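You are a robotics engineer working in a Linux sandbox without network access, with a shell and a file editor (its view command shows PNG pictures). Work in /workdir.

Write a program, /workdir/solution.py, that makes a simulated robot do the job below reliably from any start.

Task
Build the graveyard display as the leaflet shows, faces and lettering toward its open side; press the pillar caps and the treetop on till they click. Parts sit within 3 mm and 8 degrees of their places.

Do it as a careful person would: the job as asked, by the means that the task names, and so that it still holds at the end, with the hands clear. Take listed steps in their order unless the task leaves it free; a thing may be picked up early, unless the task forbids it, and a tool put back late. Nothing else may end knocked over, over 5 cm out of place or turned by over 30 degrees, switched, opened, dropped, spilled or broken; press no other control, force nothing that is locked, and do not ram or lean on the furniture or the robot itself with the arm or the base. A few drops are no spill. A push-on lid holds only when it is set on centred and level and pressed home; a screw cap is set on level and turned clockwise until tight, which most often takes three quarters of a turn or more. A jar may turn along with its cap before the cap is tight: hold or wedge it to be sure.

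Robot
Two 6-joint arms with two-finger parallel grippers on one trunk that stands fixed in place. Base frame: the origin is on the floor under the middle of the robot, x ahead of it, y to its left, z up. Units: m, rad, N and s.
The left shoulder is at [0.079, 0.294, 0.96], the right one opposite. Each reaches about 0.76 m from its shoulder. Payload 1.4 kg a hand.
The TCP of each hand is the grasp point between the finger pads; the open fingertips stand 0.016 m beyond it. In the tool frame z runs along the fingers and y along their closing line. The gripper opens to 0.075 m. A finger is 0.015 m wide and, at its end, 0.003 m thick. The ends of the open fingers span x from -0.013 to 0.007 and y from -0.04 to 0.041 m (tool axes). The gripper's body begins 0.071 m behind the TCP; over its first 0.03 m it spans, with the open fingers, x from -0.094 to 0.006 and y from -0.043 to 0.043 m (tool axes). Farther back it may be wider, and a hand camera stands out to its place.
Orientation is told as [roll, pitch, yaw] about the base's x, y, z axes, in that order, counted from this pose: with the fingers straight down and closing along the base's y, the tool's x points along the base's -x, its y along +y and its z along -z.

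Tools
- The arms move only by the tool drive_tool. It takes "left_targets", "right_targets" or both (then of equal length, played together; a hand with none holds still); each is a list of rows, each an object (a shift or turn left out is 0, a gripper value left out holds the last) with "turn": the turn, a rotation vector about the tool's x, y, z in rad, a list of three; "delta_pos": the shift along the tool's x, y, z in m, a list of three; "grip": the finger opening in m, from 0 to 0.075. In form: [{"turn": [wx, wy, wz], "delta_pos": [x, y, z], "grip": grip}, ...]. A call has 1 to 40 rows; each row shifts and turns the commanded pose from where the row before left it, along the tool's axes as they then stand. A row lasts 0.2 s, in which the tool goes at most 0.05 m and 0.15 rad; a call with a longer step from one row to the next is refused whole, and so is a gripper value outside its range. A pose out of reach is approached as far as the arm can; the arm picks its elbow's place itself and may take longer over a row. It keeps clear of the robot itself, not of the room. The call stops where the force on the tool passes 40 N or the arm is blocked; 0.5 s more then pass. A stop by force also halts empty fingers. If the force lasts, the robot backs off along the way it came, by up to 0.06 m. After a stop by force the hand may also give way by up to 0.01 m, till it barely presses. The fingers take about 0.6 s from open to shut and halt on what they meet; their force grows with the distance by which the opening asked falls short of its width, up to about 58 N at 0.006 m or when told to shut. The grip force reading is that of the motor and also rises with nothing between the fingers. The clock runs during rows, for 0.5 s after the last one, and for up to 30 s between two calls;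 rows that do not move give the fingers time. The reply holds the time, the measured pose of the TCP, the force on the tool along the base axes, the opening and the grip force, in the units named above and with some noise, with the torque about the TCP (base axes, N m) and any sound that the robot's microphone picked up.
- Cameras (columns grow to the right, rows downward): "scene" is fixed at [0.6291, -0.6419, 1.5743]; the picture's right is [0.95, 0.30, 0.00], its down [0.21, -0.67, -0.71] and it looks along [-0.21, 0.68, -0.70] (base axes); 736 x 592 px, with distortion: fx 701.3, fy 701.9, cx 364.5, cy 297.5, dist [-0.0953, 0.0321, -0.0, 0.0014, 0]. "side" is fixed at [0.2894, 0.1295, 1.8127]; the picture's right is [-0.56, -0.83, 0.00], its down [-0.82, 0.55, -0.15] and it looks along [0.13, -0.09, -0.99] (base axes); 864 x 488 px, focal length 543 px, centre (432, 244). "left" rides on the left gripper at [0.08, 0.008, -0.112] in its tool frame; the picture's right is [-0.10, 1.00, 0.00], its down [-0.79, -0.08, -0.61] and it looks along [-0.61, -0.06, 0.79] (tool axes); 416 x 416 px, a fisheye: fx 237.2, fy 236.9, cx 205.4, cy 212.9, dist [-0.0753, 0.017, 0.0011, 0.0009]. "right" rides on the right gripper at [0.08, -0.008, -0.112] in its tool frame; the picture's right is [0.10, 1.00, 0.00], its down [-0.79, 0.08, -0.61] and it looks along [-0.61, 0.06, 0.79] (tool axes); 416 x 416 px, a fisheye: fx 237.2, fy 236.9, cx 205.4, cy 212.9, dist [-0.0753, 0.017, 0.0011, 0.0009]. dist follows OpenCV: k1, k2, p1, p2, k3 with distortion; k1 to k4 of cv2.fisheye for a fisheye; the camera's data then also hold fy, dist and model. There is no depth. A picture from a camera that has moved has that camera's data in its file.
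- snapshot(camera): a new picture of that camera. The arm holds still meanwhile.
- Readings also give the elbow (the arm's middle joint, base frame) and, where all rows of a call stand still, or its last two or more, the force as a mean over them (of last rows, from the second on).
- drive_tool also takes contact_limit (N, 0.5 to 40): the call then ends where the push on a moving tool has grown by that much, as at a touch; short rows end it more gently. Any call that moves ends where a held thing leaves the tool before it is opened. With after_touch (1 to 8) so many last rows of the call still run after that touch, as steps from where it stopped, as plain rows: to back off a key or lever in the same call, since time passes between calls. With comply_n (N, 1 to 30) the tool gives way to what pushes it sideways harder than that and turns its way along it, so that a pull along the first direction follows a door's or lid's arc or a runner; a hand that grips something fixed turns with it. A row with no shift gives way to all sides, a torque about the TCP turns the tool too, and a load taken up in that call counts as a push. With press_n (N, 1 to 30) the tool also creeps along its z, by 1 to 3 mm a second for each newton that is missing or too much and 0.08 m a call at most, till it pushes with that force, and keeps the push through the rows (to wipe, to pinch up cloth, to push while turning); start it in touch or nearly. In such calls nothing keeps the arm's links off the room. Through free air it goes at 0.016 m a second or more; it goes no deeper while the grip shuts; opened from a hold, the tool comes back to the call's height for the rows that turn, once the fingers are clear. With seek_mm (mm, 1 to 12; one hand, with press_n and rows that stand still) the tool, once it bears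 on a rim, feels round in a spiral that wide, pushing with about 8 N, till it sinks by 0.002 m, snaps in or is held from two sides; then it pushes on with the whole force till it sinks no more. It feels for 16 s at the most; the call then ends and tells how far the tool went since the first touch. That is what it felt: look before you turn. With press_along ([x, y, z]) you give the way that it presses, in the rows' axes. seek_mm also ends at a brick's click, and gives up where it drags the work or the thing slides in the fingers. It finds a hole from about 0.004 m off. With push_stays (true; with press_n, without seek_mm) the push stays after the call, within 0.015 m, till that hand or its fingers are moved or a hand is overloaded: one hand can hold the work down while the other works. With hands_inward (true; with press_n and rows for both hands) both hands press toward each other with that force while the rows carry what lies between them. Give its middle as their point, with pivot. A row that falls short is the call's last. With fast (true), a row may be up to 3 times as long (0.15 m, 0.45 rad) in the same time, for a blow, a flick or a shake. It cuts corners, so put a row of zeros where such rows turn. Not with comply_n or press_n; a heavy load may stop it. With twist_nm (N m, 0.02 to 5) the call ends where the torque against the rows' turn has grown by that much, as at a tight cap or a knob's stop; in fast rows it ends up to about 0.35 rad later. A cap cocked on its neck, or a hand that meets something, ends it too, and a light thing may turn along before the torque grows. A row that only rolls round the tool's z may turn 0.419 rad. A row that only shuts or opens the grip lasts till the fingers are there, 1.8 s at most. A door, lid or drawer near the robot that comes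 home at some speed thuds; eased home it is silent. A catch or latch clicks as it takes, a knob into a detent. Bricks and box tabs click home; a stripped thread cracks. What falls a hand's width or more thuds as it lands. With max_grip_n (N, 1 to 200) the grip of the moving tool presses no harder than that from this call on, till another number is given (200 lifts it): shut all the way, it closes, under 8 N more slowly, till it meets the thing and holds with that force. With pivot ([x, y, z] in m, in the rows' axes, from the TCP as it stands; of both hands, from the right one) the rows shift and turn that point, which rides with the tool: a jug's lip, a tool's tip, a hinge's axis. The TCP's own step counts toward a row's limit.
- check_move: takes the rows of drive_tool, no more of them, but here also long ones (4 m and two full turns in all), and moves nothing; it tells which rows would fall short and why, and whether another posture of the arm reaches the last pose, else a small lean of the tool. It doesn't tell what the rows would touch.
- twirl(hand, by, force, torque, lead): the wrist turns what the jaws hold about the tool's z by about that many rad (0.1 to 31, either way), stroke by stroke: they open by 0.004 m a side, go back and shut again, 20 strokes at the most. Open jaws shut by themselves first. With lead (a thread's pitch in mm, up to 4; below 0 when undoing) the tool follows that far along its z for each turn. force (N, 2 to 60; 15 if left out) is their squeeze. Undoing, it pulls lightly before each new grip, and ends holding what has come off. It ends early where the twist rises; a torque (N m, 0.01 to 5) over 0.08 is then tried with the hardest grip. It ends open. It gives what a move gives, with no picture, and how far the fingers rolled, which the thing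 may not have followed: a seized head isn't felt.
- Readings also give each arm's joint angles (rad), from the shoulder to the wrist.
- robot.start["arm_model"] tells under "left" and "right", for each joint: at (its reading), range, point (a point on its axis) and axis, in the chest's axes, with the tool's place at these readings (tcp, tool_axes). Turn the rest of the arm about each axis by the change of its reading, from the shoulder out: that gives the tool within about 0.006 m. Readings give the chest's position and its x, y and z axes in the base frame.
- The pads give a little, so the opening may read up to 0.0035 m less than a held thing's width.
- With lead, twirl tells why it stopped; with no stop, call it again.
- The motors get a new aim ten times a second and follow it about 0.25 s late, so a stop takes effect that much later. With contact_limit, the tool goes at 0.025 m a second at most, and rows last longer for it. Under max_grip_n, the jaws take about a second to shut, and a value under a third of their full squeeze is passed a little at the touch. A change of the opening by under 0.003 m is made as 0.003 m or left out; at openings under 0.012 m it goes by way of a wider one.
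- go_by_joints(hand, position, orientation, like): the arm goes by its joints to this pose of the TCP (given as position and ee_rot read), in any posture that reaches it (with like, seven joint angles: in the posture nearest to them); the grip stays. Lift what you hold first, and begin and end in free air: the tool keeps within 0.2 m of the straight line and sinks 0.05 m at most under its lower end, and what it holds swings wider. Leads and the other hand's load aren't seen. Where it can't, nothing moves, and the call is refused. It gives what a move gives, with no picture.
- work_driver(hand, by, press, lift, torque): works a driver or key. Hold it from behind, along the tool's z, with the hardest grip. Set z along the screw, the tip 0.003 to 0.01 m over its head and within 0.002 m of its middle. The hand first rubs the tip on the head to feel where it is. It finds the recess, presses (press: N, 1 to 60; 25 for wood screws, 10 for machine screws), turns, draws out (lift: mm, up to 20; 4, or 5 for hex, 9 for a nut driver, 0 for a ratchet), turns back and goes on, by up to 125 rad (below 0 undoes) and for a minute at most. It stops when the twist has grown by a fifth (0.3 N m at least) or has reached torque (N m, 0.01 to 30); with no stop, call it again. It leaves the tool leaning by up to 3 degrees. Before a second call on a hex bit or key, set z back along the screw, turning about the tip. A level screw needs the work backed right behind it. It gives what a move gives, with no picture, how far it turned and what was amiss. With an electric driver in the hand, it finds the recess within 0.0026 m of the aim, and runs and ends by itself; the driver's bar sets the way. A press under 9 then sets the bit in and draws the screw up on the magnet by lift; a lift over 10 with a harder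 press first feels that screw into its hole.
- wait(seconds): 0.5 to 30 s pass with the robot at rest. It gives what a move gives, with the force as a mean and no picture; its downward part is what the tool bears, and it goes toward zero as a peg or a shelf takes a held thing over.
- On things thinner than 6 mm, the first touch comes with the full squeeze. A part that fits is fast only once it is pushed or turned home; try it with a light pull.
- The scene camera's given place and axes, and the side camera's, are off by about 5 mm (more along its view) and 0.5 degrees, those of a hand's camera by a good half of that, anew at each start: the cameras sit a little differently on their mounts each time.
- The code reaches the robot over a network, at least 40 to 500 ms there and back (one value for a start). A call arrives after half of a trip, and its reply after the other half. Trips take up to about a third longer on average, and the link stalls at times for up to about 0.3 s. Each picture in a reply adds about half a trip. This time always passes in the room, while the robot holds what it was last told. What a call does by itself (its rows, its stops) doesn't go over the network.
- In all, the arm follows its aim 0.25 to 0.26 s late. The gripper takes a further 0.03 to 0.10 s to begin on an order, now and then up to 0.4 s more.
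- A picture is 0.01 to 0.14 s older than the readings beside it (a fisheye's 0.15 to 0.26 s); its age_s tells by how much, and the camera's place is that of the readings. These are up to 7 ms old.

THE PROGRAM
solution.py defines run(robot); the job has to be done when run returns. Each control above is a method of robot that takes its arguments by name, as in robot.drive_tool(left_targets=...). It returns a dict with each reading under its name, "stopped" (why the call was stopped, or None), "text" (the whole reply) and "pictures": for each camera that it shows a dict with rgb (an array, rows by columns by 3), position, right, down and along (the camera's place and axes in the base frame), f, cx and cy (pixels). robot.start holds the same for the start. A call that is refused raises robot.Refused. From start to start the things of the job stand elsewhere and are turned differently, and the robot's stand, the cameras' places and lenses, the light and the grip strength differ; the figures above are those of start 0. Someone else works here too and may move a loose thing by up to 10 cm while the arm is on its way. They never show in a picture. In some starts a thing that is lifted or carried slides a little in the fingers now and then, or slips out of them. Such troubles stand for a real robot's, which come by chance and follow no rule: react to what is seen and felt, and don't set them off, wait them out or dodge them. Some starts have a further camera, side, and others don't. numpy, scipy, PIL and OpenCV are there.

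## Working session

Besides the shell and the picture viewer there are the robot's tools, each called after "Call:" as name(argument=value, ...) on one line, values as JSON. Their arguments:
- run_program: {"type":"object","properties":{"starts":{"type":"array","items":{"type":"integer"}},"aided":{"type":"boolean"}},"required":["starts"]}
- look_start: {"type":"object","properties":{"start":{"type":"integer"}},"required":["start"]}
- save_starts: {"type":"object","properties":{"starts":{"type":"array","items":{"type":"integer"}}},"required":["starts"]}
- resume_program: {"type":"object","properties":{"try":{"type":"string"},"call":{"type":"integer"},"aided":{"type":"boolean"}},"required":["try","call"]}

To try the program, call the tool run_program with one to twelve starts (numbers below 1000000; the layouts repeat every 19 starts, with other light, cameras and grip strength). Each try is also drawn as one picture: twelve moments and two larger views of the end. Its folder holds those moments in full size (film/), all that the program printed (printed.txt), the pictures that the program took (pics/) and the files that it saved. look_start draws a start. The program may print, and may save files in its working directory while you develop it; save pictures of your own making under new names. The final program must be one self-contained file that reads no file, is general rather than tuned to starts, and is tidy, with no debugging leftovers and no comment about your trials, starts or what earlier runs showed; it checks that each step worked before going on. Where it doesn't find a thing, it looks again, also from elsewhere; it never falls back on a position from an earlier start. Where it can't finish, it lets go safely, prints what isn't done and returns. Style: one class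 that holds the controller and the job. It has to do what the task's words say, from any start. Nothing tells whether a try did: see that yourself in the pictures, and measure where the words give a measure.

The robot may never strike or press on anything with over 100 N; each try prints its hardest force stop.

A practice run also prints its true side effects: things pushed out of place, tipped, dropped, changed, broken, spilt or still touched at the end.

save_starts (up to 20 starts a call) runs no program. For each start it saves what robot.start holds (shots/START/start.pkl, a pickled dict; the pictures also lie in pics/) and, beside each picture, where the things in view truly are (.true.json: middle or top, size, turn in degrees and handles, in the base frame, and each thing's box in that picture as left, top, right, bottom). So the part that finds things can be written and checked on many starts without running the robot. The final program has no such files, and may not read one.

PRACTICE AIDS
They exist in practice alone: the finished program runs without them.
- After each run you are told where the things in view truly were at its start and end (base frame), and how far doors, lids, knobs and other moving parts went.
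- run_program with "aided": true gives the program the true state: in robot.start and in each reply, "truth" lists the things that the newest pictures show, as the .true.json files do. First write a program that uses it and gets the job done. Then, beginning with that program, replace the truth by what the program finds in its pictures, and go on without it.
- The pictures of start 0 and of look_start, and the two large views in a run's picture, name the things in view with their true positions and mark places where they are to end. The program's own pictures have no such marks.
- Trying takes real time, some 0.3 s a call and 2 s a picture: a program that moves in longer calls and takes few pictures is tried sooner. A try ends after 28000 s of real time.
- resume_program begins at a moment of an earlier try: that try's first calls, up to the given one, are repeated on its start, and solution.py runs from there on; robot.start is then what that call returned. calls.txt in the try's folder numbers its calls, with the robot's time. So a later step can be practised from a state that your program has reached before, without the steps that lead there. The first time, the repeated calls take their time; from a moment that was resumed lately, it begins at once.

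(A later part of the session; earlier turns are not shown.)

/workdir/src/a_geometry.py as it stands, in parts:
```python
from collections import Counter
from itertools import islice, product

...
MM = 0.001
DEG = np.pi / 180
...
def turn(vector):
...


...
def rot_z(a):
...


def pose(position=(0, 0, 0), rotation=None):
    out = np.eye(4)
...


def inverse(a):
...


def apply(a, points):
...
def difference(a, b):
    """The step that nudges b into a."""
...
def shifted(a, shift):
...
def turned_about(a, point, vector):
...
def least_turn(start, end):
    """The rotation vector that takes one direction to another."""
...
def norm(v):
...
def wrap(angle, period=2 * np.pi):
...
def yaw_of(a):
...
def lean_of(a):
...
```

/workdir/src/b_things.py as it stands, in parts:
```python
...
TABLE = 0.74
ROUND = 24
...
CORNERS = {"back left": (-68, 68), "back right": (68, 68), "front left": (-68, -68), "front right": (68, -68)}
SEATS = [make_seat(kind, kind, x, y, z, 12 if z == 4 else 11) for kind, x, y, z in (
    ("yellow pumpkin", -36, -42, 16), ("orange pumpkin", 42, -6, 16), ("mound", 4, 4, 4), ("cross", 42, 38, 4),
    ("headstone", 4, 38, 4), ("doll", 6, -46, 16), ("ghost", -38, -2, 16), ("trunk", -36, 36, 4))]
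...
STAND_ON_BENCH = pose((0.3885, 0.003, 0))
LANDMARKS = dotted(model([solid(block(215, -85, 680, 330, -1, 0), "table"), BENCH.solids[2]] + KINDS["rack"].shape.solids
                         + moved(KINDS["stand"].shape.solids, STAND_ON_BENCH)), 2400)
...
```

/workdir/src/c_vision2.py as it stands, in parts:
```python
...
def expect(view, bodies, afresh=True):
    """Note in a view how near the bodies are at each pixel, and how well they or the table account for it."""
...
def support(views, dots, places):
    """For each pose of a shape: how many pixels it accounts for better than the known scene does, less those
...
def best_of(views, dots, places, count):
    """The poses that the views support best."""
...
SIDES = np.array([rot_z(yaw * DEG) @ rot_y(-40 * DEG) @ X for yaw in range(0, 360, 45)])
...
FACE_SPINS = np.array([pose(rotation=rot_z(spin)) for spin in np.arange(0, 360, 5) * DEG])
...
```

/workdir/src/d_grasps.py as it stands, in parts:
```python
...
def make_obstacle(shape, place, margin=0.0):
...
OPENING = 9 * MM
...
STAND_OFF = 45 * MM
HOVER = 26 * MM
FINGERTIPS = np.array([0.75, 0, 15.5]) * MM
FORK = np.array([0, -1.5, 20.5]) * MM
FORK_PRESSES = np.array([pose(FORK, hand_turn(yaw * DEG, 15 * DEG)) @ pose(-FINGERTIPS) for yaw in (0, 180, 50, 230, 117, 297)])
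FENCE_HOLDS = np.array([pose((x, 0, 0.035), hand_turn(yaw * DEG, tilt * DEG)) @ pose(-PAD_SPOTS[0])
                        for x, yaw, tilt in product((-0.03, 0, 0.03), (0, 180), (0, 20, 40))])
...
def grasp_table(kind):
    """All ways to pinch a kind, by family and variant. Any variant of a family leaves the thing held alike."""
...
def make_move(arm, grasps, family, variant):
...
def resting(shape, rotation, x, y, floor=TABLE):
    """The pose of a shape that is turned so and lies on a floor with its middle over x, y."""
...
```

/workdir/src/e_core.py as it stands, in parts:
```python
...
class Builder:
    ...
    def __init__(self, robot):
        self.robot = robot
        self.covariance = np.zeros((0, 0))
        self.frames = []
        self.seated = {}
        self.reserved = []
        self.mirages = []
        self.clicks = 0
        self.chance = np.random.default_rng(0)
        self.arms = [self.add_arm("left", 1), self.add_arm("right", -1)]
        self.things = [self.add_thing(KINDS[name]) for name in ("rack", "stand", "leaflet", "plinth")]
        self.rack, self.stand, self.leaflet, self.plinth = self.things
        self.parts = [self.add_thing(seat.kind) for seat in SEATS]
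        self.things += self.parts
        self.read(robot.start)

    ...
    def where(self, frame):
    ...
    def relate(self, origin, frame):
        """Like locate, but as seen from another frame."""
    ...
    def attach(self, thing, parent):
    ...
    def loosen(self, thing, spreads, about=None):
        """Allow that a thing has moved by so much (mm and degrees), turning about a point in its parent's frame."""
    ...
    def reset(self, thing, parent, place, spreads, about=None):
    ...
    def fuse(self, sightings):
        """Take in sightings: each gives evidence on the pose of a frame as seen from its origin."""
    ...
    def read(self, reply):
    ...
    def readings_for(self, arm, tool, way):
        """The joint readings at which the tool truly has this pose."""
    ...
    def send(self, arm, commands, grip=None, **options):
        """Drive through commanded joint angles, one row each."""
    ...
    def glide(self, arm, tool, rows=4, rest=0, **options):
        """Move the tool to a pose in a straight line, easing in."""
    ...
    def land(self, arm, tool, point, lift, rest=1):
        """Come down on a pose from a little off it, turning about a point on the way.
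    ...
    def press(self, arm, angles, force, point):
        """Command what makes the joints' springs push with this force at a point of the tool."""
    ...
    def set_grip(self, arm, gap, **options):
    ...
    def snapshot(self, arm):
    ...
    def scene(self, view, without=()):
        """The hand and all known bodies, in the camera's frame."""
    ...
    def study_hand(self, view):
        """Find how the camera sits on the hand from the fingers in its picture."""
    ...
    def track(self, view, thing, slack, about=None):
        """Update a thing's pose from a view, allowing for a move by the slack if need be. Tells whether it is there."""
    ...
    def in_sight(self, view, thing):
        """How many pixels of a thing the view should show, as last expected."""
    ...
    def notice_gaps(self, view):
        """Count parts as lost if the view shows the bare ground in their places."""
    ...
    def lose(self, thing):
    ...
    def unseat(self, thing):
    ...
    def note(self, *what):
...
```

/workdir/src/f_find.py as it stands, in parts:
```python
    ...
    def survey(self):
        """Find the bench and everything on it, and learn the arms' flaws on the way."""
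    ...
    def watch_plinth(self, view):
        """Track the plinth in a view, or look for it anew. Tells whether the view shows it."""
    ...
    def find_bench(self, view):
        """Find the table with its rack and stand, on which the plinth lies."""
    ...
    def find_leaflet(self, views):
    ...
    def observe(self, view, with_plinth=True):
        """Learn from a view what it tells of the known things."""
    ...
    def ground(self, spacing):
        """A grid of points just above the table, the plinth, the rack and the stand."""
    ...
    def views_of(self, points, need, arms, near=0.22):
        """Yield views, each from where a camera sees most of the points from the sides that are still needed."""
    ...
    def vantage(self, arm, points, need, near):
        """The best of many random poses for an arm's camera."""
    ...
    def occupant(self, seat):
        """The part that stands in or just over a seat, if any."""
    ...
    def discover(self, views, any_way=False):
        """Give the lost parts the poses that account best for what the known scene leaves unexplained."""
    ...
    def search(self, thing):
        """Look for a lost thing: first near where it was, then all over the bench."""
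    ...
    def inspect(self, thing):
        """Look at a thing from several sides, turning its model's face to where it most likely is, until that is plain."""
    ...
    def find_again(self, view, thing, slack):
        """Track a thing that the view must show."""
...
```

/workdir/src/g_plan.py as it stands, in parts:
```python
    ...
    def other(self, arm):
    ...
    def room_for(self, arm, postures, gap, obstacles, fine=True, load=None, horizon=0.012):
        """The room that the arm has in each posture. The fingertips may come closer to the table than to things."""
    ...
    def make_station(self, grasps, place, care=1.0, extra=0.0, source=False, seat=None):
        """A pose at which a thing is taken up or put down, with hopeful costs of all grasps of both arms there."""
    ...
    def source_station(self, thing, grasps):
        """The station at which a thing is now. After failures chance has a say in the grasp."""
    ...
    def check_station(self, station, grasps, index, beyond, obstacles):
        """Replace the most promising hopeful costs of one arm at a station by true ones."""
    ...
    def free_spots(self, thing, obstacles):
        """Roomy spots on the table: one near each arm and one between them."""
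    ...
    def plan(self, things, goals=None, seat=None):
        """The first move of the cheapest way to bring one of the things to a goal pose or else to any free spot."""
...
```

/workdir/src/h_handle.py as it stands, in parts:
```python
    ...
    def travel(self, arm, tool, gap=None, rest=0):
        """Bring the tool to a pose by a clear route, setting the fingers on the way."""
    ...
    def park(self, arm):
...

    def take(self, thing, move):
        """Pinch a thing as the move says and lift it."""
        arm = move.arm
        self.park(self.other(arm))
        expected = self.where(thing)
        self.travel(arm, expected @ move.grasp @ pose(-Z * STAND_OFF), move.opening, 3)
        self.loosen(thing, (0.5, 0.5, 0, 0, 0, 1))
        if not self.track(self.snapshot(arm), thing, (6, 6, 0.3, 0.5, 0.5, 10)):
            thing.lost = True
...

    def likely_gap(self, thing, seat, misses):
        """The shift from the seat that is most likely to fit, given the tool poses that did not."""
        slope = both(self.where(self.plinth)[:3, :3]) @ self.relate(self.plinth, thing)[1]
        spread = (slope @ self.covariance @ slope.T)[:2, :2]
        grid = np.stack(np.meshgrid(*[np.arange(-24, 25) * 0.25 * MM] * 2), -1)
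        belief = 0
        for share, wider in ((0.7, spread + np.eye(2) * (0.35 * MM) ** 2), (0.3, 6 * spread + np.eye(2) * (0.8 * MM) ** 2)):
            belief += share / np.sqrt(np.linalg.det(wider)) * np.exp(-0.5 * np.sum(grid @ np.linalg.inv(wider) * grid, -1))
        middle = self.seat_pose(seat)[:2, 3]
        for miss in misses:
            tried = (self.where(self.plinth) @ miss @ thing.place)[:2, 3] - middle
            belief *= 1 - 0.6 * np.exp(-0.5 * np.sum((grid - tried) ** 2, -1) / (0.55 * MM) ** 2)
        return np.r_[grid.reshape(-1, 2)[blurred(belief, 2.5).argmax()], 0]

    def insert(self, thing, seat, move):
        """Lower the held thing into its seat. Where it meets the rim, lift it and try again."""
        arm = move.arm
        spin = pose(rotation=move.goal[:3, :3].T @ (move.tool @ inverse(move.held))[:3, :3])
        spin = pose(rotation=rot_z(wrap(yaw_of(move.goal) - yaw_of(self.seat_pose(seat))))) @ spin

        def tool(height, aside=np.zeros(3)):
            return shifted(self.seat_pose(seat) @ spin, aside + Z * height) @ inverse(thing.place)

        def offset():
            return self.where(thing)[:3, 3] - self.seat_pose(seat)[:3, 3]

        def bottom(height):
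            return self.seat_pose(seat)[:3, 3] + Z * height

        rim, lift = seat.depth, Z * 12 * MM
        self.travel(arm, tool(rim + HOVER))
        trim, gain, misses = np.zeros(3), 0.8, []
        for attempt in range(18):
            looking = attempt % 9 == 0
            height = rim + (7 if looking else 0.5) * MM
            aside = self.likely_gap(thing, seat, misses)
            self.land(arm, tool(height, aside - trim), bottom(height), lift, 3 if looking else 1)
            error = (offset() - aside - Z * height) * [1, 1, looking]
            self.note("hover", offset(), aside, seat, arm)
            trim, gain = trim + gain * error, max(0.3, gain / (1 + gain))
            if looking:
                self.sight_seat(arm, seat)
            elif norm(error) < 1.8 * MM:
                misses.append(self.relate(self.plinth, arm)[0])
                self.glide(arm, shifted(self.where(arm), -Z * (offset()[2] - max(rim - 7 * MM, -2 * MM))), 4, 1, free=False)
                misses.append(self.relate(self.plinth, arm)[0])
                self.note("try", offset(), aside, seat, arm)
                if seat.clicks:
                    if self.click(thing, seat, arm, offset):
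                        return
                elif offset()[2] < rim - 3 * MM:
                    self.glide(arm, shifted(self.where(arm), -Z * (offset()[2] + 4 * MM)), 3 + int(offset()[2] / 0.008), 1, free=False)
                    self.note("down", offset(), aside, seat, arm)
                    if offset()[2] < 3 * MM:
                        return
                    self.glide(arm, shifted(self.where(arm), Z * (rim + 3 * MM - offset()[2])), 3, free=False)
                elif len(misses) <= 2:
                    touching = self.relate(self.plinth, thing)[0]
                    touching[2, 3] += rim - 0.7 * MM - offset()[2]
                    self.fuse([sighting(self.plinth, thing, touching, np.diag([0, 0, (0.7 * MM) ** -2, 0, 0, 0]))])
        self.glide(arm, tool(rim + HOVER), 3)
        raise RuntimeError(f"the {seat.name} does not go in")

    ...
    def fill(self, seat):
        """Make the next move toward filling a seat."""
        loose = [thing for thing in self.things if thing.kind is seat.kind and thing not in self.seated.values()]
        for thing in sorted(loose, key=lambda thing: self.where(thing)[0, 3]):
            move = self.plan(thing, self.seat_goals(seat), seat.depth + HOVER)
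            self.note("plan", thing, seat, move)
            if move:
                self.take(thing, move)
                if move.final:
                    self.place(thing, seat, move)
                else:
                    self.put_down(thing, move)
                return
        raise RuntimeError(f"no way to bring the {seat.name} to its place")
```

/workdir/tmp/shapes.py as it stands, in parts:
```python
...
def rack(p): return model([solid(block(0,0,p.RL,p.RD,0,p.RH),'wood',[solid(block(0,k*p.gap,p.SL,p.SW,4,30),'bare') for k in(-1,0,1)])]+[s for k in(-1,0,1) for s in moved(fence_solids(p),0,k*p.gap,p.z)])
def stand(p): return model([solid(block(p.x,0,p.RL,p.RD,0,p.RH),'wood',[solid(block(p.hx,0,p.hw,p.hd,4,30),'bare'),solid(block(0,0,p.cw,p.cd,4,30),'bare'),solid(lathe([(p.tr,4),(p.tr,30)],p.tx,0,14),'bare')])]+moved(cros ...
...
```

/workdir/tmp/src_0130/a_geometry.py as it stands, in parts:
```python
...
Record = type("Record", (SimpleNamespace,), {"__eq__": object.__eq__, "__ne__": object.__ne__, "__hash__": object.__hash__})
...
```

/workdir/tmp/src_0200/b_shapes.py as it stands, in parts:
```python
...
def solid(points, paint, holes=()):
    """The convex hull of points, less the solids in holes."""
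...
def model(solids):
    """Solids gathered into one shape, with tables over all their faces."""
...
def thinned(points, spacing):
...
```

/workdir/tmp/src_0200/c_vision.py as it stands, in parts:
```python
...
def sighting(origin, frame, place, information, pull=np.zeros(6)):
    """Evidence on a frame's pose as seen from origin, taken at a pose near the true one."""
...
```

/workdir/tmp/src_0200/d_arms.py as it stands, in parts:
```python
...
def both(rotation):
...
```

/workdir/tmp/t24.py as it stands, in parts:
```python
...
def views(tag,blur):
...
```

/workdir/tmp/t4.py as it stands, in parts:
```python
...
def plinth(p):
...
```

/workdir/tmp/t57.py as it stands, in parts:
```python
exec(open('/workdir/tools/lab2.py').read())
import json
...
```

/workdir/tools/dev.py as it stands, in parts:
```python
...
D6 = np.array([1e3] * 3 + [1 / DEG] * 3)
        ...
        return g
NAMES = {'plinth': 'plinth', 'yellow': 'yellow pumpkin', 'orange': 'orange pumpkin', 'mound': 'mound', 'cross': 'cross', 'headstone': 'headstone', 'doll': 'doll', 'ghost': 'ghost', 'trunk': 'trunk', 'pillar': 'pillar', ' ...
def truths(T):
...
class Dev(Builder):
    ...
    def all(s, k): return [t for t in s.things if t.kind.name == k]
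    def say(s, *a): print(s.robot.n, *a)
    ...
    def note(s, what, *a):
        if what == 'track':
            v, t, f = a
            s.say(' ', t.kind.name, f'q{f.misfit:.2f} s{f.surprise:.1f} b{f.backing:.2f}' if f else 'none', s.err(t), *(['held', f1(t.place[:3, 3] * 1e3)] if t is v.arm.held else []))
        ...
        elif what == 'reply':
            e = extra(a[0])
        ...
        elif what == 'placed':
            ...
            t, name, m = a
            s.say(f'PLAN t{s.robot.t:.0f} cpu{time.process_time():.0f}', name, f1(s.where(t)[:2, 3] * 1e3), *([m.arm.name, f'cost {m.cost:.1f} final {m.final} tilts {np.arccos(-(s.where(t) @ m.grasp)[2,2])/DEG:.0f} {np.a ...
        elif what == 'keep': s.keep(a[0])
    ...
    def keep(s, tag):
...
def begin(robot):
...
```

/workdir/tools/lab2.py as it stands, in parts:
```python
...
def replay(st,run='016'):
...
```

```bash
cd /workdir && sed -i 's/^from itertools import islice, product$/from itertools import islice, product\nfrom types import SimpleNamespace as Record/' src/a_geometry.py && python - <<'E'
def sub(path, old, new, count=1):
    s=open(path).read(); assert s.count(old)>=1,(path,old); open(path,'w').write(s.replace(old,new,count))
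def between(path,a,b,new):
    s=open(path).read(); i=s.index(a); j=s.index(b,i) if b else len(s); open(path,'w').write(s[:i]+new+s[j:])
p='src/h_handle.py'
between(p,'    def take(','    def likely_gap(','''    def retreat(self, arm):
        """Draw the hand up out of whatever stands on the table."""
        if not arm.held and self.where(arm)[2, 3] < TABLE + 0.08:
            self.glide(arm, self.where(arm) @ pose(-Z * 0.025), 3)
        rise = TABLE + 0.11 + 0.03 * bool(arm.held) - self.where(arm)[2, 3]
        tools = np.array([shifted(self.where(arm), Z * share * rise) for share in (1, 0.75, 0.5, 0.25)])
        fitting = np.isfinite(self.strain(arm, tools)[1])
        if rise > 0.005 and fitting.any():
            self.glide(arm, tools[fitting.argmax()], 5)

    def check_room(self, arm, tool, gap, without):
        """Make sure that the arm can take this pose as things are known to stand now."""
        postures, strain = self.strain(arm, tool[None])
        if not np.isfinite(strain[0]) or self.room_for(arm, postures, gap, self.obstacles(without))[0] < -0.5 * MM:
            raise RuntimeError("there is no room for the hand")

    def reach(self, thing, move):
        """Bring the fingers to a thing, after a last look at it."""
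        arm = move.arm
        self.park(self.other(arm))
        self.travel(arm, self.where(thing) @ move.grasp @ pose(-Z * STAND_OFF), move.opening, 3)
        view = self.snapshot(arm)
        if thing is self.plinth or thing.parent is self.plinth:
            self.need_plinth(view)
        if thing is not self.plinth:
            self.loosen(thing, (0.5, 0.5, 0, 0, 0, 1))
            self.find_again(view, thing, (6, 6, 2, 3, 3, 10))
        self.notice_gaps(view)
        tool = self.where(thing) @ move.grasp
        self.check_room(arm, tool, move.opening, [thing] + [self.seated.get("trunk")] * (move.opening == 0))
        for allowed in (2 * MM, 2 * MM, 3.5 * MM):
            self.glide(arm, tool @ pose(-Z * 0.55 * STAND_OFF), 2)
            self.glide(arm, tool, 6, 1, free=False)
            self.note("landed", difference(self.where(arm), tool), arm)
            if norm(self.where(arm)[:3, 3] - tool[:3, 3]) < allowed:
                return
        self.retreat(arm)
        raise RuntimeError(f"the fingers do not get to the {thing.kind.name}")

    def pinch(self, thing, move):
        arm = move.arm
        self.reach(thing, move)
        self.set_grip(arm, 0, max_grip_n=5 if move.leaning else 200)
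        self.note("grip", arm, move)
        if not -4.5 * MM < arm.gap - move.width < (12 if move.leaning else 4) * MM:
            self.release(arm, move.opening)
            self.loosen(thing, (3, 3, 0, 0, 0, 5))
            raise RuntimeError(f"the fingers did not get the {thing.kind.name}")

    def take(self, thing, move):
        """Pinch a thing as the move says and lift it. A slanting pinch stays light until the thing is out of its slot."""
        arm = move.arm
        self.pinch(thing, move)
        across = self.where(thing)[:3, 1]
        lift = move.lift * (Z - 0.6 * move.leaning * across * (across @ self.where(arm)[:3, 2]))
        self.unseat(thing)
        self.attach(thing, arm)
        held = thing.place @ move.held
        middle = apply(held, move.spot)
        thing.place = shifted(turned_about(thing.place, middle, least_turn(held[:3, 1], Y)), -Y * middle[1])
        settled = thing.slot.start + np.array([1, 3, 5])
        self.covariance[settled] = self.covariance[:, settled] = 0
        arm.held, arm.pinch, arm.grasp = thing, middle * [1, 0, 1], move.choice
        self.loosen(thing, (1.5, 0.25, 2.5, 0.7, 4, 0.7) if move.leaning else (0.3, 0.25, 0.3, 0.7, 1, 0.7), arm.pinch)
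        self.glide(arm, shifted(self.where(arm), lift), 8 if move.leaning else 5, 3)
        if move.leaning:
            self.note("leaned", arm.gap * 1e3, self.where(thing)[2, 3] * 1e3)
            self.send(arm, [arm.command] * 3, grip=0, max_grip_n=200)
        self.track_held(self.snapshot(arm))

    def release(self, arm, gap):
        """Let go and draw the hand back along its fingers."""
        if arm.held:
            self.attach(arm.held, None)
            arm.held = None
        if gap:
            self.set_grip(arm, gap)
        self.glide(arm, self.where(arm) @ pose(-Z * STAND_OFF), 4, 3)

    def track_held(self, view):
        """Find how the held thing lies in the fingers now."""
        arm, thing = view.arm, view.arm.held
        self.loosen(thing, (0.15, 0.03, 0.15, 0.1, 0.3, 0.1), arm.pinch)
        if arm.gap < 1.2 * MM:
            self.attach(thing, None)
            self.lose(thing)
            arm.held = None
            raise RuntimeError(f"the {thing.kind.name} is not in the fingers")
        for slack in ((1, 0.1, 3, 0.5, 4, 0.5), (4, 0.5, 5, 3, 20, 3)):
            if self.track(view, thing, slack, arm.pinch):
                return
        raise RuntimeError(f"the {thing.kind.name} is not held as it should be")

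    def put_down(self, thing, move):
        """Set the held thing on the table."""
        arm = move.arm
        goal = move.tool @ inverse(move.held)
        self.travel(arm, shifted(goal, Z * 0.03) @ inverse(thing.place), rest=3)
        view = self.snapshot(arm)
        self.loosen(thing, (0.15, 0.03, 0.15, 0.1, 0.3, 0.1), arm.pinch)
        self.track(view, thing, (1, 0.1, 3, 0.5, 4, 0.5), arm.pinch)
        self.glide(arm, shifted(goal, -Z * 0.5 * MM) @ inverse(thing.place), 6, 1, free=False)
        self.release(arm, move.width + OPENING)
        if lean_of(thing.place) < (thing.kind.rights + 8) * DEG:
            middle = apply(thing.place, thing.shape.middle)
            upright = turn(least_turn(thing.place[:3, 2], Z)) @ thing.place[:3, :3]
            self.reset(thing, None, resting(thing.shape, upright, *middle[:2]), (2, 2, 0.1, 0.1, 0.1, 3))
        else:
            self.loosen(thing, (1.5, 1.5, 1, 3, 3, 4))
        self.find_again(self.snapshot(arm), thing, (6, 6, 1, 5, 5, 10))

    def seat_pose(self, seat):
        """Where a seat truly is, given how the parts that carry it stand."""
        place = self.where(getattr(self, seat.base)) @ seat.place
        tops = [apply(self.where(self.seated[name]), (0, 0, 0.06)) for name in seat.on if name in self.seated]
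        if tops and len(tops) == len(seat.on):
            place[:2, 3] = np.mean(tops, 0)[:2]
        if len(tops) == 2:
            place[:3, :3] = rot_z(np.arctan2(*(tops[1] - tops[0])[1::-1]))
        return place

    def need_plinth(self, view):
        """Track the plinth in a view that must show it. If it has been moved, all plans are void."""
        before = self.where(self.plinth)
        if not self.watch_plinth(view) and self.plinth.lost or norm(self.where(self.plinth)[:3, 3] - before[:3, 3]) > 0.012:
            raise RuntimeError("the plinth is not where it was")

    def sight_seat(self, arm, seat):
        view = self.snapshot(arm)
        self.track_held(view)
        if seat.base == "plinth":
            self.need_plinth(view)
        else:
            self.track(view, getattr(self, seat.base), np.zeros(6))
        for name in seat.on:
            self.loosen(self.seated[name], (0.1, 0.1, 0, 0.15, 0.15, 0.3))
            self.find_again(view, self.seated[name], (0.3, 0.3, 0.3, 2, 2, 2))

''')
sub(p,'''        slope = both(self.where(self.plinth)[:3, :3]) @ self.relate(self.plinth, thing)[1]''','''        base = getattr(self, seat.base)
        slope = both(self.where(base)[:3, :3]) @ self.relate(base, thing)[1]''')
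sub(p,'tried = (self.where(self.plinth) @ miss','tried = (self.where(base) @ miss')
between(p,'    def insert(',None,'''    def insert(self, thing, seat, move):
        """Lower the held thing into its seat. Where it meets the rim, lift it and try again."""
        arm, base = move.arm, getattr(self, seat.base)
        spin = pose(rotation=self.seat_pose(seat)[:3, :3].T @ (move.tool @ inverse(move.held))[:3, :3])

        def tool(height, aside=np.zeros(3)):
            return shifted(self.seat_pose(seat) @ spin, aside + Z * height) @ inverse(thing.place)

        def offset():
            return self.where(thing)[:3, 3] - self.seat_pose(seat)[:3, 3]

        def lower(height, rows):
            self.glide(arm, shifted(self.where(arm), Z * (height - offset()[2])), rows, 1, free=False)

        rim = seat.depth
        self.travel(arm, tool(rim + HOVER), rest=3)
        self.sight_seat(arm, seat)
        self.check_room(arm, tool(0), move.width, [thing])
        trim, gain, misses = np.zeros(3), 0.8, []
        for attempt in range(18):
            looking = attempt % 6 == 0
            height = rim + (7 if looking else 0.5) * MM
            aside = self.likely_gap(thing, seat, misses)
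            self.land(arm, tool(height, aside - trim), self.seat_pose(seat)[:3, 3] + Z * height, Z * 12 * MM, 3 if looking else 1)
            error = (offset() - aside - Z * height) * [1, 1, looking]
            self.note("hover", offset(), aside, seat, arm)
            trim, gain = trim + gain * error, max(0.3, gain / (1 + gain))
            if looking:
                self.sight_seat(arm, seat)
            elif norm(error) < 1.8 * MM:
                misses.append(self.relate(base, arm)[0])
                lower(max(rim - 7 * MM, -2 * MM), 4)
                misses.append(self.relate(base, arm)[0])
                self.note("try", offset(), aside, seat, arm)
                if seat.kind.name == "cap":
                    thing.fast = offset()[2] < rim - 1.5 * MM and self.click(arm, thing.place[:3, 3], self.where(thing)[:3, 3])
                    if thing.fast:
                        return
                elif offset()[2] < rim - 3 * MM:
                    lower(-4 * MM, 3 + int(offset()[2] / 0.008))
                    self.note("down", offset(), aside, seat, arm)
                    if offset()[2] < 3 * MM or seat.clicks:
                        return
                    lower(rim + 3 * MM, 3)
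                elif len(misses) <= 2:
                    touching = self.relate(base, thing)[0]
                    touching[2, 3] += rim - 0.7 * MM - offset()[2]
                    self.fuse([sighting(base, thing, touching, np.diag([0, 0, (0.7 * MM) ** -2, 0, 0, 0]))])
        self.glide(arm, tool(rim + HOVER), 3)
        raise RuntimeError(f"the {thing.kind.name} does not go in")

    def click(self, arm, tip, over, hardest=34):
        """Press down ever harder with a point of the tool, keeping it over a point. Tells whether something clicked."""
        start = shifted(self.where(arm), (over - apply(self.where(arm), tip)) * [1, 1, 0])
        point, trim, heard = apply(start, tip), np.zeros(3), self.clicks
        for force in range(6, hardest + 1, 4):
            drift = apply(self.where(arm), tip) - point
            trim -= 0.6 * drift * [1, 1, 0]
            reply = self.press(arm, self.readings_for(arm, shifted(start, trim + drift * Z), arm.way), -Z * force, point)
            self.note("press", force, (apply(self.where(arm), tip) - point) / MM, arm.force, reply["stopped"], self.clicks - heard)
            if self.clicks > heard or reply["stopped"]:
                break
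        self.press(arm, arm.angles, np.zeros(3), point)
        return self.clicks > heard

    def place(self, thing, seat, move):
        """Put the held thing into a seat, let go and see how it stands."""
        arm, base = move.arm, getattr(self, seat.base)
        self.insert(thing, seat, move)
        self.release(arm, move.width + OPENING)
        loose = seat.clicks and not thing.fast
        place = inverse(self.where(base)) @ pose(self.seat_pose(seat)[:3, 3] + Z * 3 * MM * loose, rot_z(yaw_of(thing.place)))
        self.reset(thing, base, place, (0.7, 0.7, 2, 2, 2, 3) if loose else (0.3, 0.3, 0.3, 1, 1, 2))
        view = self.snapshot(arm)
        self.watch_plinth(view)
        if thing.fast:
            self.track(view, thing, (1, 1, 1, 2, 2, 2))
        else:
            self.find_again(view, thing, (3, 3, 5, 6, 6, 6))
        self.note("placed", thing, seat, self.sits(thing, seat))
        if not self.sits(thing, seat):
            raise RuntimeError(f"the {thing.kind.name} does not sit well")

    def sits(self, thing, seat):
        """Whether a part is in its seat; one that is yet to be pressed on may still stand higher."""
        place, goal = self.where(thing), self.seat_pose(seat)
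        step = (place[:3, 3] - goal[:3, 3]) / MM
        spin = 0 if thing.kind.name == "treetop" else wrap(yaw_of(place) - yaw_of(goal), 2 * np.pi / thing.kind.turns)
        if seat.clicks:
            return thing.fast or norm(step[:2]) < 3 and step[2] < 7
        return (thing.faced and norm(step[:2]) < 2.5 and abs(step[2]) < 2 and lean_of(place) < 6 * DEG
                and (thing.kind.turns == ROUND or abs(spin) < 4.5 * DEG))

    def carry(self, things, goals=None, seat=None):
        """Make the next move toward bringing one of the things to a goal pose, or out of the way."""
        move = self.plan(things, goals, seat)
        thing = self.busy = move.thing
        self.note("plan", thing, seat.name if seat else "aside " + thing.kind.name, move)
        if not move.arm.held:
            self.take(thing, move)
        if move.seat:
            self.place(thing, move.seat, move)
        else:
            self.put_down(thing, move)

    def press_treetop(self, seat):
        """Press the treetop on with the shut fingers in its fork, holding the trunk upright."""
        tree = self.busy = self.seated[seat.name]
        options, obstacles = [], self.obstacles([tree, self.seated["trunk"]])
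        for arm in self.arms:
            tools = self.where(tree) @ FORK_PRESSES
            postures, strain = self.strain(arm, np.array([tools, tools @ pose(-Z * STAND_OFF)]))
            costs = strain.max(0) + np.where(self.room_for(arm, postures[0], 0, obstacles) > 2 * MM, 0, np.inf)
            costs += 0.4 * (np.arange(len(tools)) > 1) + self.chance.exponential(0.3 * tree.failures, len(tools))
            options += [Record(arm=arm, grasp=grasp, opening=0, cost=cost) for grasp, cost in zip(FORK_PRESSES, costs)]
        move = min(options, key=lambda move: move.cost)
        if not np.isfinite(move.cost):
            raise RuntimeError("the treetop is out of reach")
        self.note("fork", move.arm.name, move.cost)
        self.reach(tree, move)
        home = pose((self.where(self.plinth) @ seat.place)[:3, 3], rot_z(yaw_of(self.where(tree))))
        tree.fast |= self.click(move.arm, FINGERTIPS, apply(home, FORK), 10 if tree.fast else 34)
        self.release(move.arm, 0)
        self.reset(tree, self.plinth, inverse(self.where(self.plinth)) @ home, (1.5, 1.5, 0.5 if tree.fast else 2.5, 2, 2, 3))
        view = self.snapshot(move.arm)
        self.watch_plinth(view)
        if not self.track(view, tree, (6, 6, 2, 6, 6, 8)) and not tree.fast:
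            self.lose(tree)
        self.note("placed", tree, seat, tree.fast)
        if not self.done(seat):
            raise RuntimeError("the treetop is not on yet")

''')
sub('src/e_core.py','        self.clicks = 0\n','        self.clicks = self.drags = 0\n        self.busy = None\n        self.audited = set()\n')
E
cat > src/i_job.py <<'E'
    # ------------------------------------------------------------ moving the plinth within reach

    def hardship(self, places):
        """For poses of the plinth: how hard the arms would find it to fill the open seats."""
        roots = np.array([arm.root.place[:2, 3] for arm in self.arms])
        racker = self.arms[np.linalg.norm(roots - self.where(self.rack)[:2, 3], axis=1).argmin()]
        total = np.zeros(len(places))
        for seat in SEATS:
            if self.done(seat):
                continue
            if seat.kind.name == "fence":
                total += np.minimum(self.strain(racker, (places @ seat.place)[:, None] @ FENCE_HOLDS)[1].min(1), 30)
            else:
                distances = np.linalg.norm((places @ seat.place)[:, None, :2, 3] - roots, axis=-1).min(1)
                total += (np.maximum(distances - (0.5 if seat.clicks else 0.54), 0) / (0.04 if seat.clicks else 0.06)) ** 2
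        return total

    def better_place(self):
        """A shift of the plinth that is worth making and the parts in its way, or None."""
        here, bench = self.where(self.plinth), self.where(self.rack)
        now = self.hardship(here[None])[0]
        if now < (12 if self.drags else 5):
            return None
        grid = np.stack(np.meshgrid(np.arange(-0.03, 0.42, 0.01), np.arange(-0.175, 0.02, 0.01), [0]), -1).reshape(-1, 3)
        shifts = (apply(bench, grid) - here[:3, 3]) * [1, 1, 0]
        places = np.array([shifted(here, shift) for shift in shifts])
        corners = (inverse(bench) @ places) @ np.array([(x * MM, y * MM, 0, 1) for x, y in CORNERS.values()]).T
        costs = self.hardship(places) + 6 * np.linalg.norm(shifts, axis=1) + (np.maximum(-0.225 - corners[:, 1].min(1), 0) / 0.015) ** 4
        shifts, costs = shifts[costs < now], costs[costs < now]
        ways = np.linspace(0, 1, 7)[:, None, None, None] * (shifts @ here[:3, :3])[:, None, :2]
        blockers = []
        for thing in self.things:
            points = thinned(apply(inverse(here) @ self.where(thing), thing.kind.points)[:, :2], 0.012)
            if thing is self.leaflet:
                points = apply(inverse(here) @ self.where(thing), np.linspace((-0.21, 0, 0), (0.21, 0, 0), 30))[:, :2]
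            if thing.lost or thing is self.plinth or thing.parent is self.plinth:
                continue
            room = np.abs(points - ways).max(-1).min(-1) - 0.084
            if thing in self.parts and thing.parent is None:
                blocking = (room.min(0) < np.minimum(0.012, room[0] - 0.002)) | (room[-1] < 0.012)
                blockers.append((thing, blocking))
                costs = costs + 0.7 * blocking
            else:
                costs = costs + np.where(room.min(0) < np.minimum(0.008, room[0] - 0.001), np.inf, 0)
        if not len(costs) or costs.min() > now - 2:
            return None
        best = costs.argmin()
        self.note("drag", shifts[best] * 1e3, now, costs[best], [thing.kind.name for thing, blocking in blockers if blocking[best]])
        return shifts[best], [thing for thing, blocking in blockers if blocking[best]]

    def drag(self, shift):
        """Slide the plinth, holding it by two free pegs or by a part that stands in a square pocket."""
        self.busy, options = self.plinth, []
        riders = [thing for thing in self.things if thing is self.plinth or thing.parent is self.plinth]
        carriers = {name for seat in SEATS if seat.name in self.seated for name in seat.on}
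        for handle in [self.plinth] + [thing for name, thing in self.seated.items() if name not in carriers
                                       and thing.kind.name in ("mound", "headstone", "pillar")]:
            grasps = grasp_table(handle.kind)
            station = self.source_station(handle, grasps)
            station.costs += self.make_station(grasps, shifted(station.place, shift)).costs
            station.checked = np.isinf(station.costs)
            for index, arm in enumerate(self.arms):
                self.check_station(station, grasps, index, np.zeros(len(grasps.costs)), self.obstacles([handle]))
                costs = np.where(station.checked[index], station.costs[index], np.inf)
                for choice in zip(*np.unravel_index(np.argsort(costs, None)[:5], costs.shape)):
                    move = make_move(arm, grasps, *choice)
                    move.thing, move.cost = handle, costs[choice]
                    postures = self.strain(arm, (shifted(station.place, shift) @ move.grasp)[None])[0]
                    if np.isfinite(move.cost) and self.room_for(arm, postures, move.opening, self.obstacles(riders))[0] > 2 * MM:
                        options.append(move)
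        if not options:
            raise RuntimeError("the plinth cannot be brought within reach")
        move = min(options, key=lambda move: move.cost)
        self.note("handle", move.thing.kind.name, move.arm.name, move.cost, move.width * 1e3)
        self.pinch(move.thing, move)
        arm, start = move.arm, self.where(move.arm)
        self.glide(arm, shifted(start, shift), 4 + int(norm(shift) / 0.008), 1, free=False)
        place = self.where(arm) @ inverse(start) @ self.where(self.plinth)
        self.reset(self.plinth, None, pose((*place[:2, 3], TABLE), rot_z(yaw_of(place))), (2, 2, 0, 0, 0, 2))
        self.release(arm, move.opening)
        self.drags += 1
        self.need_plinth(self.snapshot(arm))

    # ------------------------------------------------------------ the job

    def done(self, seat):
        thing = self.seated.get(seat.name)
        if thing and seat.name == "treetop":
            return thing.fast and norm((thing.place[:3, 3] - seat.place[:3, 3])[:2]) < 2.5 * MM
        return bool(thing)

    def take_stock(self):
        """Count the parts as seated that sit in their seats."""
        for seat in SEATS:
            thing = self.occupant(seat)
            if (seat.name not in self.seated and thing and self.sits(thing, seat) and all(name in self.seated for name in seat.on)
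                    and (thing.fast or seat.kind.name != "cap")):
                self.attach(thing, self.plinth)
                self.seated[seat.name] = thing

    def audit(self):
        """Look at the display from several sides and count out the parts that do not sit as they should."""
        seats = [seat for seat in SEATS if seat.name in self.seated]
        middles = np.array([apply(self.where(self.seated[seat.name]), seat.kind.shape.middle) for seat in seats])
        votes = Counter()
        for view in islice(self.views_of(middles + Z * 0.012, np.ones((len(seats), len(SIDES))), self.arms, 0.18), 4):
            for seat in seats:
                thing = self.seated.get(seat.name)
                if thing:
                    expect(view, self.scene(view, self.parts))
                    whole = self.in_sight(view, thing)
                    expect(view, self.scene(view, [thing]))
                    if self.in_sight(view, thing) > max(150, 0.6 * whole):
                        self.loosen(thing, (0.3, 0.3, 0.3, 0.7, 0.7, 2))
                        votes[seat.name] += 1 if self.track(view, thing, (2, 2, 3, 4, 4, 10)) else -1
        carriers = {name for seat in seats for name in seat.on}
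        for seat in seats:
            thing = self.seated.get(seat.name)
            if thing:
                self.note("placed", thing, seat, self.sits(thing, seat), votes[seat.name])
            if thing and not thing.fast and seat.name not in carriers:
                if votes[seat.name] < 0:
                    self.lose(thing)
                elif not self.sits(thing, seat):
                    self.unseat(thing)

    def fill(self, seat):
        """Make the next move toward filling a seat."""
        things = [arm.held for arm in self.arms if arm.held] or [
            thing for thing in self.parts if thing.kind is seat.kind and not thing.lost and thing not in self.seated.values()]
        if not things:
            raise RuntimeError(f"no {seat.kind.name} is to be found")
        if not things[0].faced and things[0].parent not in self.arms:
            self.busy = things[0]
            self.inspect(things[0])
        if things[0].faced:
            spins = FACE_SPINS[::3] if seat.name == "treetop" else FACE_SPINS[:1]
            self.carry(things, self.seat_pose(seat) @ spins, seat)
        else:
            spots = self.free_spots(things[0], self.obstacles(things))
            self.carry(things, [pose((x, y, TABLE), rot_z(yaw * DEG)) for x, y in spots for yaw in (-110, -90, -70)])

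    def step(self):
        """Do the next thing that the job needs. Tells whether there was any."""
        self.busy, self.reserved = None, []
        held = [arm.held for arm in self.arms if arm.held]
        if self.plinth.lost:
            self.search(self.plinth)
            return True
        self.take_stock()
        seat = next((seat for seat in SEATS if not self.done(seat)), None)
        stage = "whole" if seat is None else "inside" if seat.kind.name == "pillar" else None
        lost = [thing for thing in self.parts if thing.lost and thing.searches < (4 if seat and thing.kind is seat.kind else 2)]
        strays = [thing for thing in self.parts if not thing.lost and thing not in self.seated.values() and not held
                  and np.all(np.abs(apply(self.relate(self.plinth, thing)[0], thing.shape.middle)[:2]) < 0.09)]
        better = seat and self.better_place()
        if better:
            swept = [apply(shifted(self.where(self.plinth), k * better[0]), self.plinth.shape.solids[0].corners) for k in (0, 1)]
            self.reserved = [make_obstacle(model([solid(np.vstack(swept) / MM, "grass")]), np.eye(4), 0.012)]
        if held and (better or seat is None or held[0].kind is not seat.kind or held[0].failures % 2 == 0):
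            self.carry(held)
        elif lost and not held:
            self.search(min(lost, key=lambda thing: thing.searches))
        elif stage and stage not in self.audited and not held:
            self.audit()
            if all(self.done(other) for other in SEATS[:SEATS.index(seat) if seat else None]):
                self.audited.add(stage)
        elif seat is None:
            return False
        elif any(thing.kind is not seat.kind for thing in strays):
            self.carry([thing for thing in strays if thing.kind is not seat.kind][:1])
        elif better and better[1]:
            self.carry(better[1])
        elif better:
            self.drag(better[0])
        elif seat.name in self.seated:
            self.press_treetop(seat)
        else:
            self.fill(seat)
        return True

    def build(self):
        """Work until the display stands, or until too much has gone wrong."""
        troubles = 0
        self.survey()
        for _ in range(140):
            self.note("keep", "")
            try:
                if not self.step():
                    break
            except (RuntimeError, self.robot.Refused) as trouble:
                self.note("trouble", str(trouble))
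                troubles += 1
                if self.busy:
                    self.busy.failures += 1
                for arm in self.arms:
                    self.retreat(arm)
                if troubles > 24:
                    break
        self.finish()

    def finish(self):
        """Let go, draw both hands clear and say what is not done."""
        for arm in self.arms:
            if arm.held:
                lowest = apply(self.where(arm.held), arm.held.shape.corners)[:, 2].min()
                self.glide(arm, shifted(self.where(arm), Z * (TABLE - lowest)), 12, free=False, contact_limit=8)
                self.release(arm, arm.gap + OPENING)
            self.retreat(arm)
        for arm in self.arms:
            self.park(arm)
        undone = [seat.name for seat in SEATS if not self.done(seat)]
        print("Not done: " + ", ".join(undone) + "." if undone else "The graveyard display is built.")
E
cat > tmp/main.py <<'E'
def run(robot):
    import traceback
    s=begin(robot); s.pics=False
    try: s.build()
    except Exception: print(traceback.format_exc())
    s.say('END t',s.robot.t,'cpu %.0f'%time.process_time(),'mem',resource.getrusage(0).ru_maxrss//1000)
    print('\n'*3000)
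E
cat > tmp/e20.py <<'E'
def run(robot):
    import traceback
    s=begin(robot); s.pics=False
    try:
        s.survey(); s.keep('s'); s.say('lost',[t.kind.name for t in s.things if t.lost],'cpu %.0f'%time.process_time())
        for n in ('ghost','headstone'):
            t=s.all(n)[0]; s.inspect(t); s.say('truth yaw',[x['yaw'] for x in s.robot.start['truth'] if n in x['name']])
        s.keep('i'); s.better_place()
    except Exception: print(traceback.format_exc())
    s.say('END t',s.robot.t,'cpu %.0f'%time.process_time(),'mem',resource.getrusage(0).ru_maxrss//1000)
    print('\n'*3000)
E
sed -i 's/final {m.final}/to {m.seat.name if m.seat else f1(m.goal[:2,3]*1e3)}/' tools/dev.py
cat > tmp/t61.py <<'E'
exec(open('/workdir/tools/lab2.py').read())
for st in [int(a) for a in sys.argv[1:]]:
    s,S,feed=replay(st); s.say=print; s.pics=False; t0=time.time(); views=[]
    for arm in s.arms:
        X_=[x for x in S if x.cam==arm.name]
        x=[x for x in X_ if x.tag=='high'][-1]; feed(x); v=s.snapshot(arm); s.study_hand(v)
        print(st,arm.name,s.watch_plinth(v), s.plinth.place[:2,3], yaw_of(s.plinth.place)/DEG,[(p[:2,3],yaw_of(p)/DEG) for k,p in truths(s.robot.truth) if k=='plinth'],'%.1f'%(time.time()-t0))
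        if s.rack.lost: s.find_bench(v)
        views.append(s.observe(v,False)); s.find_leaflet(views); print('leaflet',difference(s.relate(s.rack,s.leaflet)[0],np.eye(4))*D6,'%.1f'%(time.time()-t0))
        cells=s.ground(.02); o=s.vantage(arm,cells,np.ones((len(cells),8)),.22); print('vantage',o.worth,o.tool[:3,3],'%.1f'%(time.time()-t0))
        s.say=lambda *a:None
        for x in [x for x in X_ if x.tag=='low'][:5]: feed(x); views.append(s.observe(s.snapshot(arm)))
        s.say=print; s.find_leaflet(views)
    print('%.1f'%(time.time()-t0)); s.discover(views); print([t.kind.name for t in s.things if t.lost],'%.1f'%(time.time()-t0)); s.better_place(); print('%.1f'%(time.time()-t0))
E
python tmp/t61.py 0 2>&1 | cut -c1-170
```

```text
  plinth q0.13 s2.8 b0.89 
0 left True [0.58 0.07] -89.60367672565273 [(array([0.57, 0.06]), np.float64(-90.0))] 0.6
  bench [604.4 261.4 740.0] -89.61 165.04 2427.89
leaflet [128.53 110.83   0.     0.     0.    -1.48] 1.0
vantage 549.4636171923655 [0.45 0.11 0.86] 1.1
  plinth q0.09 s3.7 b0.83 
0 right True [0.57 0.07] -90.42771094080422 [(array([0.57, 0.06]), np.float64(-90.0))] 2.3
  bench [595.6 251.8 740.0] -89.86 16.90 621.70
leaflet [ 50.84 115.24   0.     0.     0.    -1.52] 2.9
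vantage 566.9078068859117 [ 0.46 -0.11  0.85] 2.9
3.7
FOUND fence [564.8 260.1 740.0] up [0.0 0.0 1.0] yaw 89 [4341.2 6264.3 4866.5] err[4.2 6.5 -4.0]
FOUND fence [603.7 261.3 740.0] up [0.0 0.0 1.0] yaw 90 [3723.9 5083.3 4111.3] err[5.2 7.7 -4.0]
FOUND pillar [510.3 188.1 740.0] up [0.0 0.0 1.0] yaw 20 [3301.8 4715.4 4181.6] err[-0.3 3.5 0.1]
FOUND pillar [443.1 307.0 740.0] up [0.0 0.0 1.0] yaw 73 [2973.8 3852.3 3543.4] err[-3.5 3.4 0.1]
FOUND mound [516.4 -90.8 740.0] up [0.0 0.0 1.0] yaw 143 [2835.6 4496.7 3322.9] err[-2.2 0.6 0.2]
FOUND headstone [524.1 -148.9 740.0] up [0.0 0.0 1.0] yaw -7 [2770.9 4118.4 3528.0] err[-1.5 0.4 0.3]
FOUND pillar [399.0 273.7 740.0] up [0.0 0.0 1.0] yaw 4 [2709.3 3750.8 3318.9] err[-3.5 2.1 0.1]
FOUND pillar [353.4 228.0 740.0] up [0.0 0.0 1.0] yaw 19 [2582.2 3523.4 3184.4] err[-3.2 2.3 0.1]
FOUND ghost [387.6 -83.8 740.0] up [0.0 0.0 1.0] yaw 89 [2223.6 2714.7 2535.1] err[-1.9 1.6 -0.5]
FOUND fence [540.1 263.9 742.0] up [0.0 1.0 0.0] yaw 91 [2081.8 4130.7 2659.2] err[1.5 10.6 -24.0]
FOUND cap [476.4 -146.8 740.0] up [0.0 0.0 1.0] yaw 4 [1784.5 2306.5 2160.8] 
FOUND orange pumpkin [455.0 -200.9 740.0] up [0.0 0.0 1.0] yaw -7 [1506.5 2105.4 1648.0] err[-2.6 1.4 -0.5]
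FOUND yellow pumpkin [402.7 215.1 740.0] up [0.0 0.0 1.0] yaw -22 [1259.2 1820.5 1393.0] err[-2.8 3.5 0.0]
FOUND cap [412.4 357.5 740.0] up [0.0 0.0 1.0] yaw -18 [1220.6 1447.6 1362.8] 
FOUND cross [392.2 86.5 744.0] up [0.0 1.0 0.0] yaw 36 [1279.6 4810.8 2954.3] err[-192.4 205.6 -29.0]
FOUND cap [489.4 339.4 740.0] up [0.0 0.0 1.0] yaw 7 [1064.0 1405.2 1297.6] 
FOUND cap [598.7 368.0 740.0] up [0.0 0.0 1.0] yaw 14 [813.6 1035.0 965.5] 
FOUND treetop [627.9 296.6 748.3] up [-0.1 -1.0 0.1] yaw -167 [772.1 1131.3 866.9] 
FOUND trunk [574.5 232.9 747.5] up [1.0 0.0 0.0] yaw -97 [704.0 1409.8 1066.0] err[-22.7 464.5 -32.5]
FOUND doll [719.0 -145.2 740.0] up [0.0 0.0 1.0] yaw -28 [408.9 1641.7 838.6] err[1.3 -0.1 0.5]
['rack', 'stand'] 23.8
DRAG [-127.4 -30.3 0.0] 62.87 2.55 ['cross']
23.9
```

```bash
cd /workdir && cat > tools/ed.py <<'E'
def sub(path, old, new, count=1):
    path='/workdir/src/'+path if '/' not in path else path
    s=open(path).read(); assert s.count(old)>=1,(path,old); open(path,'w').write(s.replace(old,new,count))
def between(path,a,b,new):
    path='/workdir/src/'+path if '/' not in path else path
    s=open(path).read(); i=s.index(a); j=s.index(b,i+1) if b else len(s); open(path,'w').write(s[:i]+new+s[j:])
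E
PYTHONPATH=tools python - <<'E'
from ed import *
between('f_find.py','''        self.reset(self.rack, None, best_of''','    def find_leaflet','''        place = best_of([view], LANDMARKS, places, 1)
        gain, covered, _ = support([view], LANDMARKS, place)[:, 0]
        self.note("bench", place[0, :3, 3] * 1e3, yaw_of(place[0]) / DEG, gain, covered)
        if gain < 0.1 * covered:
            return False
        self.reset(self.rack, None, place[0], (5, 5, 0, 0, 0, 1.5))
        self.reset(self.stand, None, place[0] @ STAND_ON_BENCH, (6, 6, 0, 0, 0, 2))
        return True

''')
E
(python tmp/t61.py 0 7 > tmp/o1.txt 2>&1 &  python tmp/t61.py 9 2 > tmp/o2.txt 2>&1; wait); cat tmp/o1.txt | cut -c1-130 | sed 's/up \[0.0 0.0 1.0\]//'
```

```text
  plinth q0.13 s2.8 b0.89 
0 left True [0.58 0.07] -89.60367672565273 [(array([0.57, 0.06]), np.float64(-90.0))] 0.6
  bench [604.4 261.4 740.0] -89.61 8475.86 32927.87
FOUND fence [604.4 261.4 744.0]  yaw -90 [179.8 545.6 464.7] err[-2.0 -3.7 0.0]
  rack q0.88 s1.0 b0.11 
leaflet [135.78 109.22   0.     0.     0.     1.51] 1.2
vantage 541.1018515991566 [0.51 0.05 0.86] 1.3
  plinth q0.10 s3.6 b0.83 
0 right True [0.57 0.07] -90.14510944019449 [(array([0.57, 0.06]), np.float64(-90.0))] 3.0
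  stand q0.22 s2.0 b0.46 
leaflet [124.02 112.87   0.     0.     0.    -1.59] 3.3
vantage 543.0530373133241 [ 0.48 -0.02  0.85] 3.4
4.8
FOUND pillar [513.3 187.4 740.0]  yaw 24 [3203.8 4755.4 4225.5] err[2.5 2.0 0.1]
FOUND treetop [396.7 81.2 748.3] up [-0.1 -1.0 0.1] yaw -149 [3241.2 4111.4 3573.7] 
FOUND pillar [450.3 307.2 740.0]  yaw 68 [2907.9 3871.8 3584.4] err[3.5 2.8 0.1]
FOUND headstone [524.0 -149.0 740.0]  yaw -6 [2773.7 4231.6 3582.3] err[-1.8 -0.5 0.3]
FOUND pillar [405.1 275.2 740.0]  yaw -0 [2761.8 3765.6 3393.1] err[2.3 2.7 0.1]
FOUND pillar [357.4 229.5 740.0]  yaw 14 [2648.4 3538.0 3204.7] err[0.6 3.1 0.1]
FOUND mound [517.0 -90.7 740.0]  yaw -4 [2616.7 4650.4 3335.5] err[-1.8 -0.1 0.2]
FOUND ghost [388.0 -82.9 740.0]  yaw 109 [2225.5 2712.3 2535.5] err[-1.8 1.6 -0.5]
FOUND cap [477.9 -146.0 740.0]  yaw -1 [1817.7 2305.6 2173.0] 
FOUND orange pumpkin [455.1 -202.5 740.0]  yaw 25 [1515.6 2079.4 1657.6] err[-2.7 -1.0 -0.5]
FOUND yellow pumpkin [407.9 215.7 740.0]  yaw -26 [1291.2 1824.0 1416.8] err[2.1 3.3 0.0]
FOUND cap [420.9 358.0 740.0]  yaw 10 [1235.2 1462.4 1384.8] 
FOUND cap [497.3 338.6 740.0]  yaw -5 [1114.3 1401.5 1325.8] 
FOUND cap [606.3 364.8 740.0]  yaw -15 [749.8 1028.1 971.1] 
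FOUND doll [719.4 -146.9 740.0]  yaw -35 [490.5 1642.2 894.3] err[1.2 -2.4 0.5]
[] 8.9
DRAG [-134.7 -35.0 0.0] 63.05 2.53 ['treetop']
9.0
  plinth q0.10 s0.8 b0.83 
7 left True [0.62 0.01] -39.24705233249628 [(array([0.61, 0.  ]), np.float64(-40.0))] 0.5
  bench [499.9 146.7 740.0] -45.43 7388.89 30812.75
  rack q0.69 s2.2 b0.37 
leaflet [155.57 105.17   0.     0.     0.    -1.51] 1.0
vantage 536.1550625592583 [0.52 0.06 0.87] 1.0
  plinth q0.14 s1.7 b0.81 
7 right True [ 0.61 -0.  ] -40.57769924027177 [(array([0.61, 0.  ]), np.float64(-40.0))] 2.5
  rack q0.57 s1.1 b0.14 
leaflet [180.09 115.49   0.     0.     0.    -5.92] 2.8
vantage 513.0484191841191 [ 0.57 -0.04  0.85] 2.8
4.0
FOUND pillar [498.4 -84.1 740.0]  yaw 49 [4379.8 5782.6 5289.3] err[-2.1 0.0 0.1]
FOUND ghost [450.3 18.6 740.0]  yaw 81 [3607.1 4181.3 3978.6] err[-2.3 0.7 -0.5]
FOUND mound [429.7 -90.2 740.0]  yaw 104 [3421.9 4953.7 3867.0] err[-1.9 1.9 0.2]
FOUND pillar [380.7 104.8 740.0]  yaw 14 [2992.1 4046.8 3611.9] err[-0.9 3.9 0.1]
FOUND pillar [352.8 54.6 740.0]  yaw 45 [2866.6 3832.7 3480.5] err[-1.7 2.7 0.1]
FOUND headstone [568.5 163.0 740.0]  yaw 109 [2574.3 3907.6 3438.5] err[-0.0 1.1 0.3]
FOUND pillar [543.4 309.2 740.0]  yaw 27 [2322.5 3609.6 3233.9] err[1.8 3.3 0.1]
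FOUND doll [580.7 -192.3 740.0]  yaw 104 [2152.6 4560.5 2871.3] err[-2.4 2.4 0.5]
FOUND cap [414.9 72.5 740.0]  yaw 8 [1815.9 2305.8 2112.4] 
FOUND cap [389.8 -39.4 740.0]  yaw -2 [1712.1 2024.3 1924.1] 
FOUND cap [326.7 10.4 740.0]  yaw -8 [1661.4 1930.0 1828.9] 
FOUND orange pumpkin [560.9 -243.4 740.0]  yaw 23 [1343.1 1864.8 1474.8] err[-2.6 -1.3 -0.5]
FOUND cap [532.3 -120.3 740.0]  yaw 4 [1323.4 1670.6 1564.5] 
FOUND treetop [712.3 -222.9 748.3] up [-0.1 -1.0 0.1] yaw -49 [814.0 1149.0 958.5] 
FOUND yellow pumpkin [623.9 -228.9 740.0]  yaw 1 [399.6 742.7 485.5] err[-1.6 -0.8 0.0]
['cross', 'fence'] 8.2
DRAG [-124.6 -86.2 0.0] 133.04 38.62 ['mound', 'ghost', 'pillar', 'cap']
8.3
```

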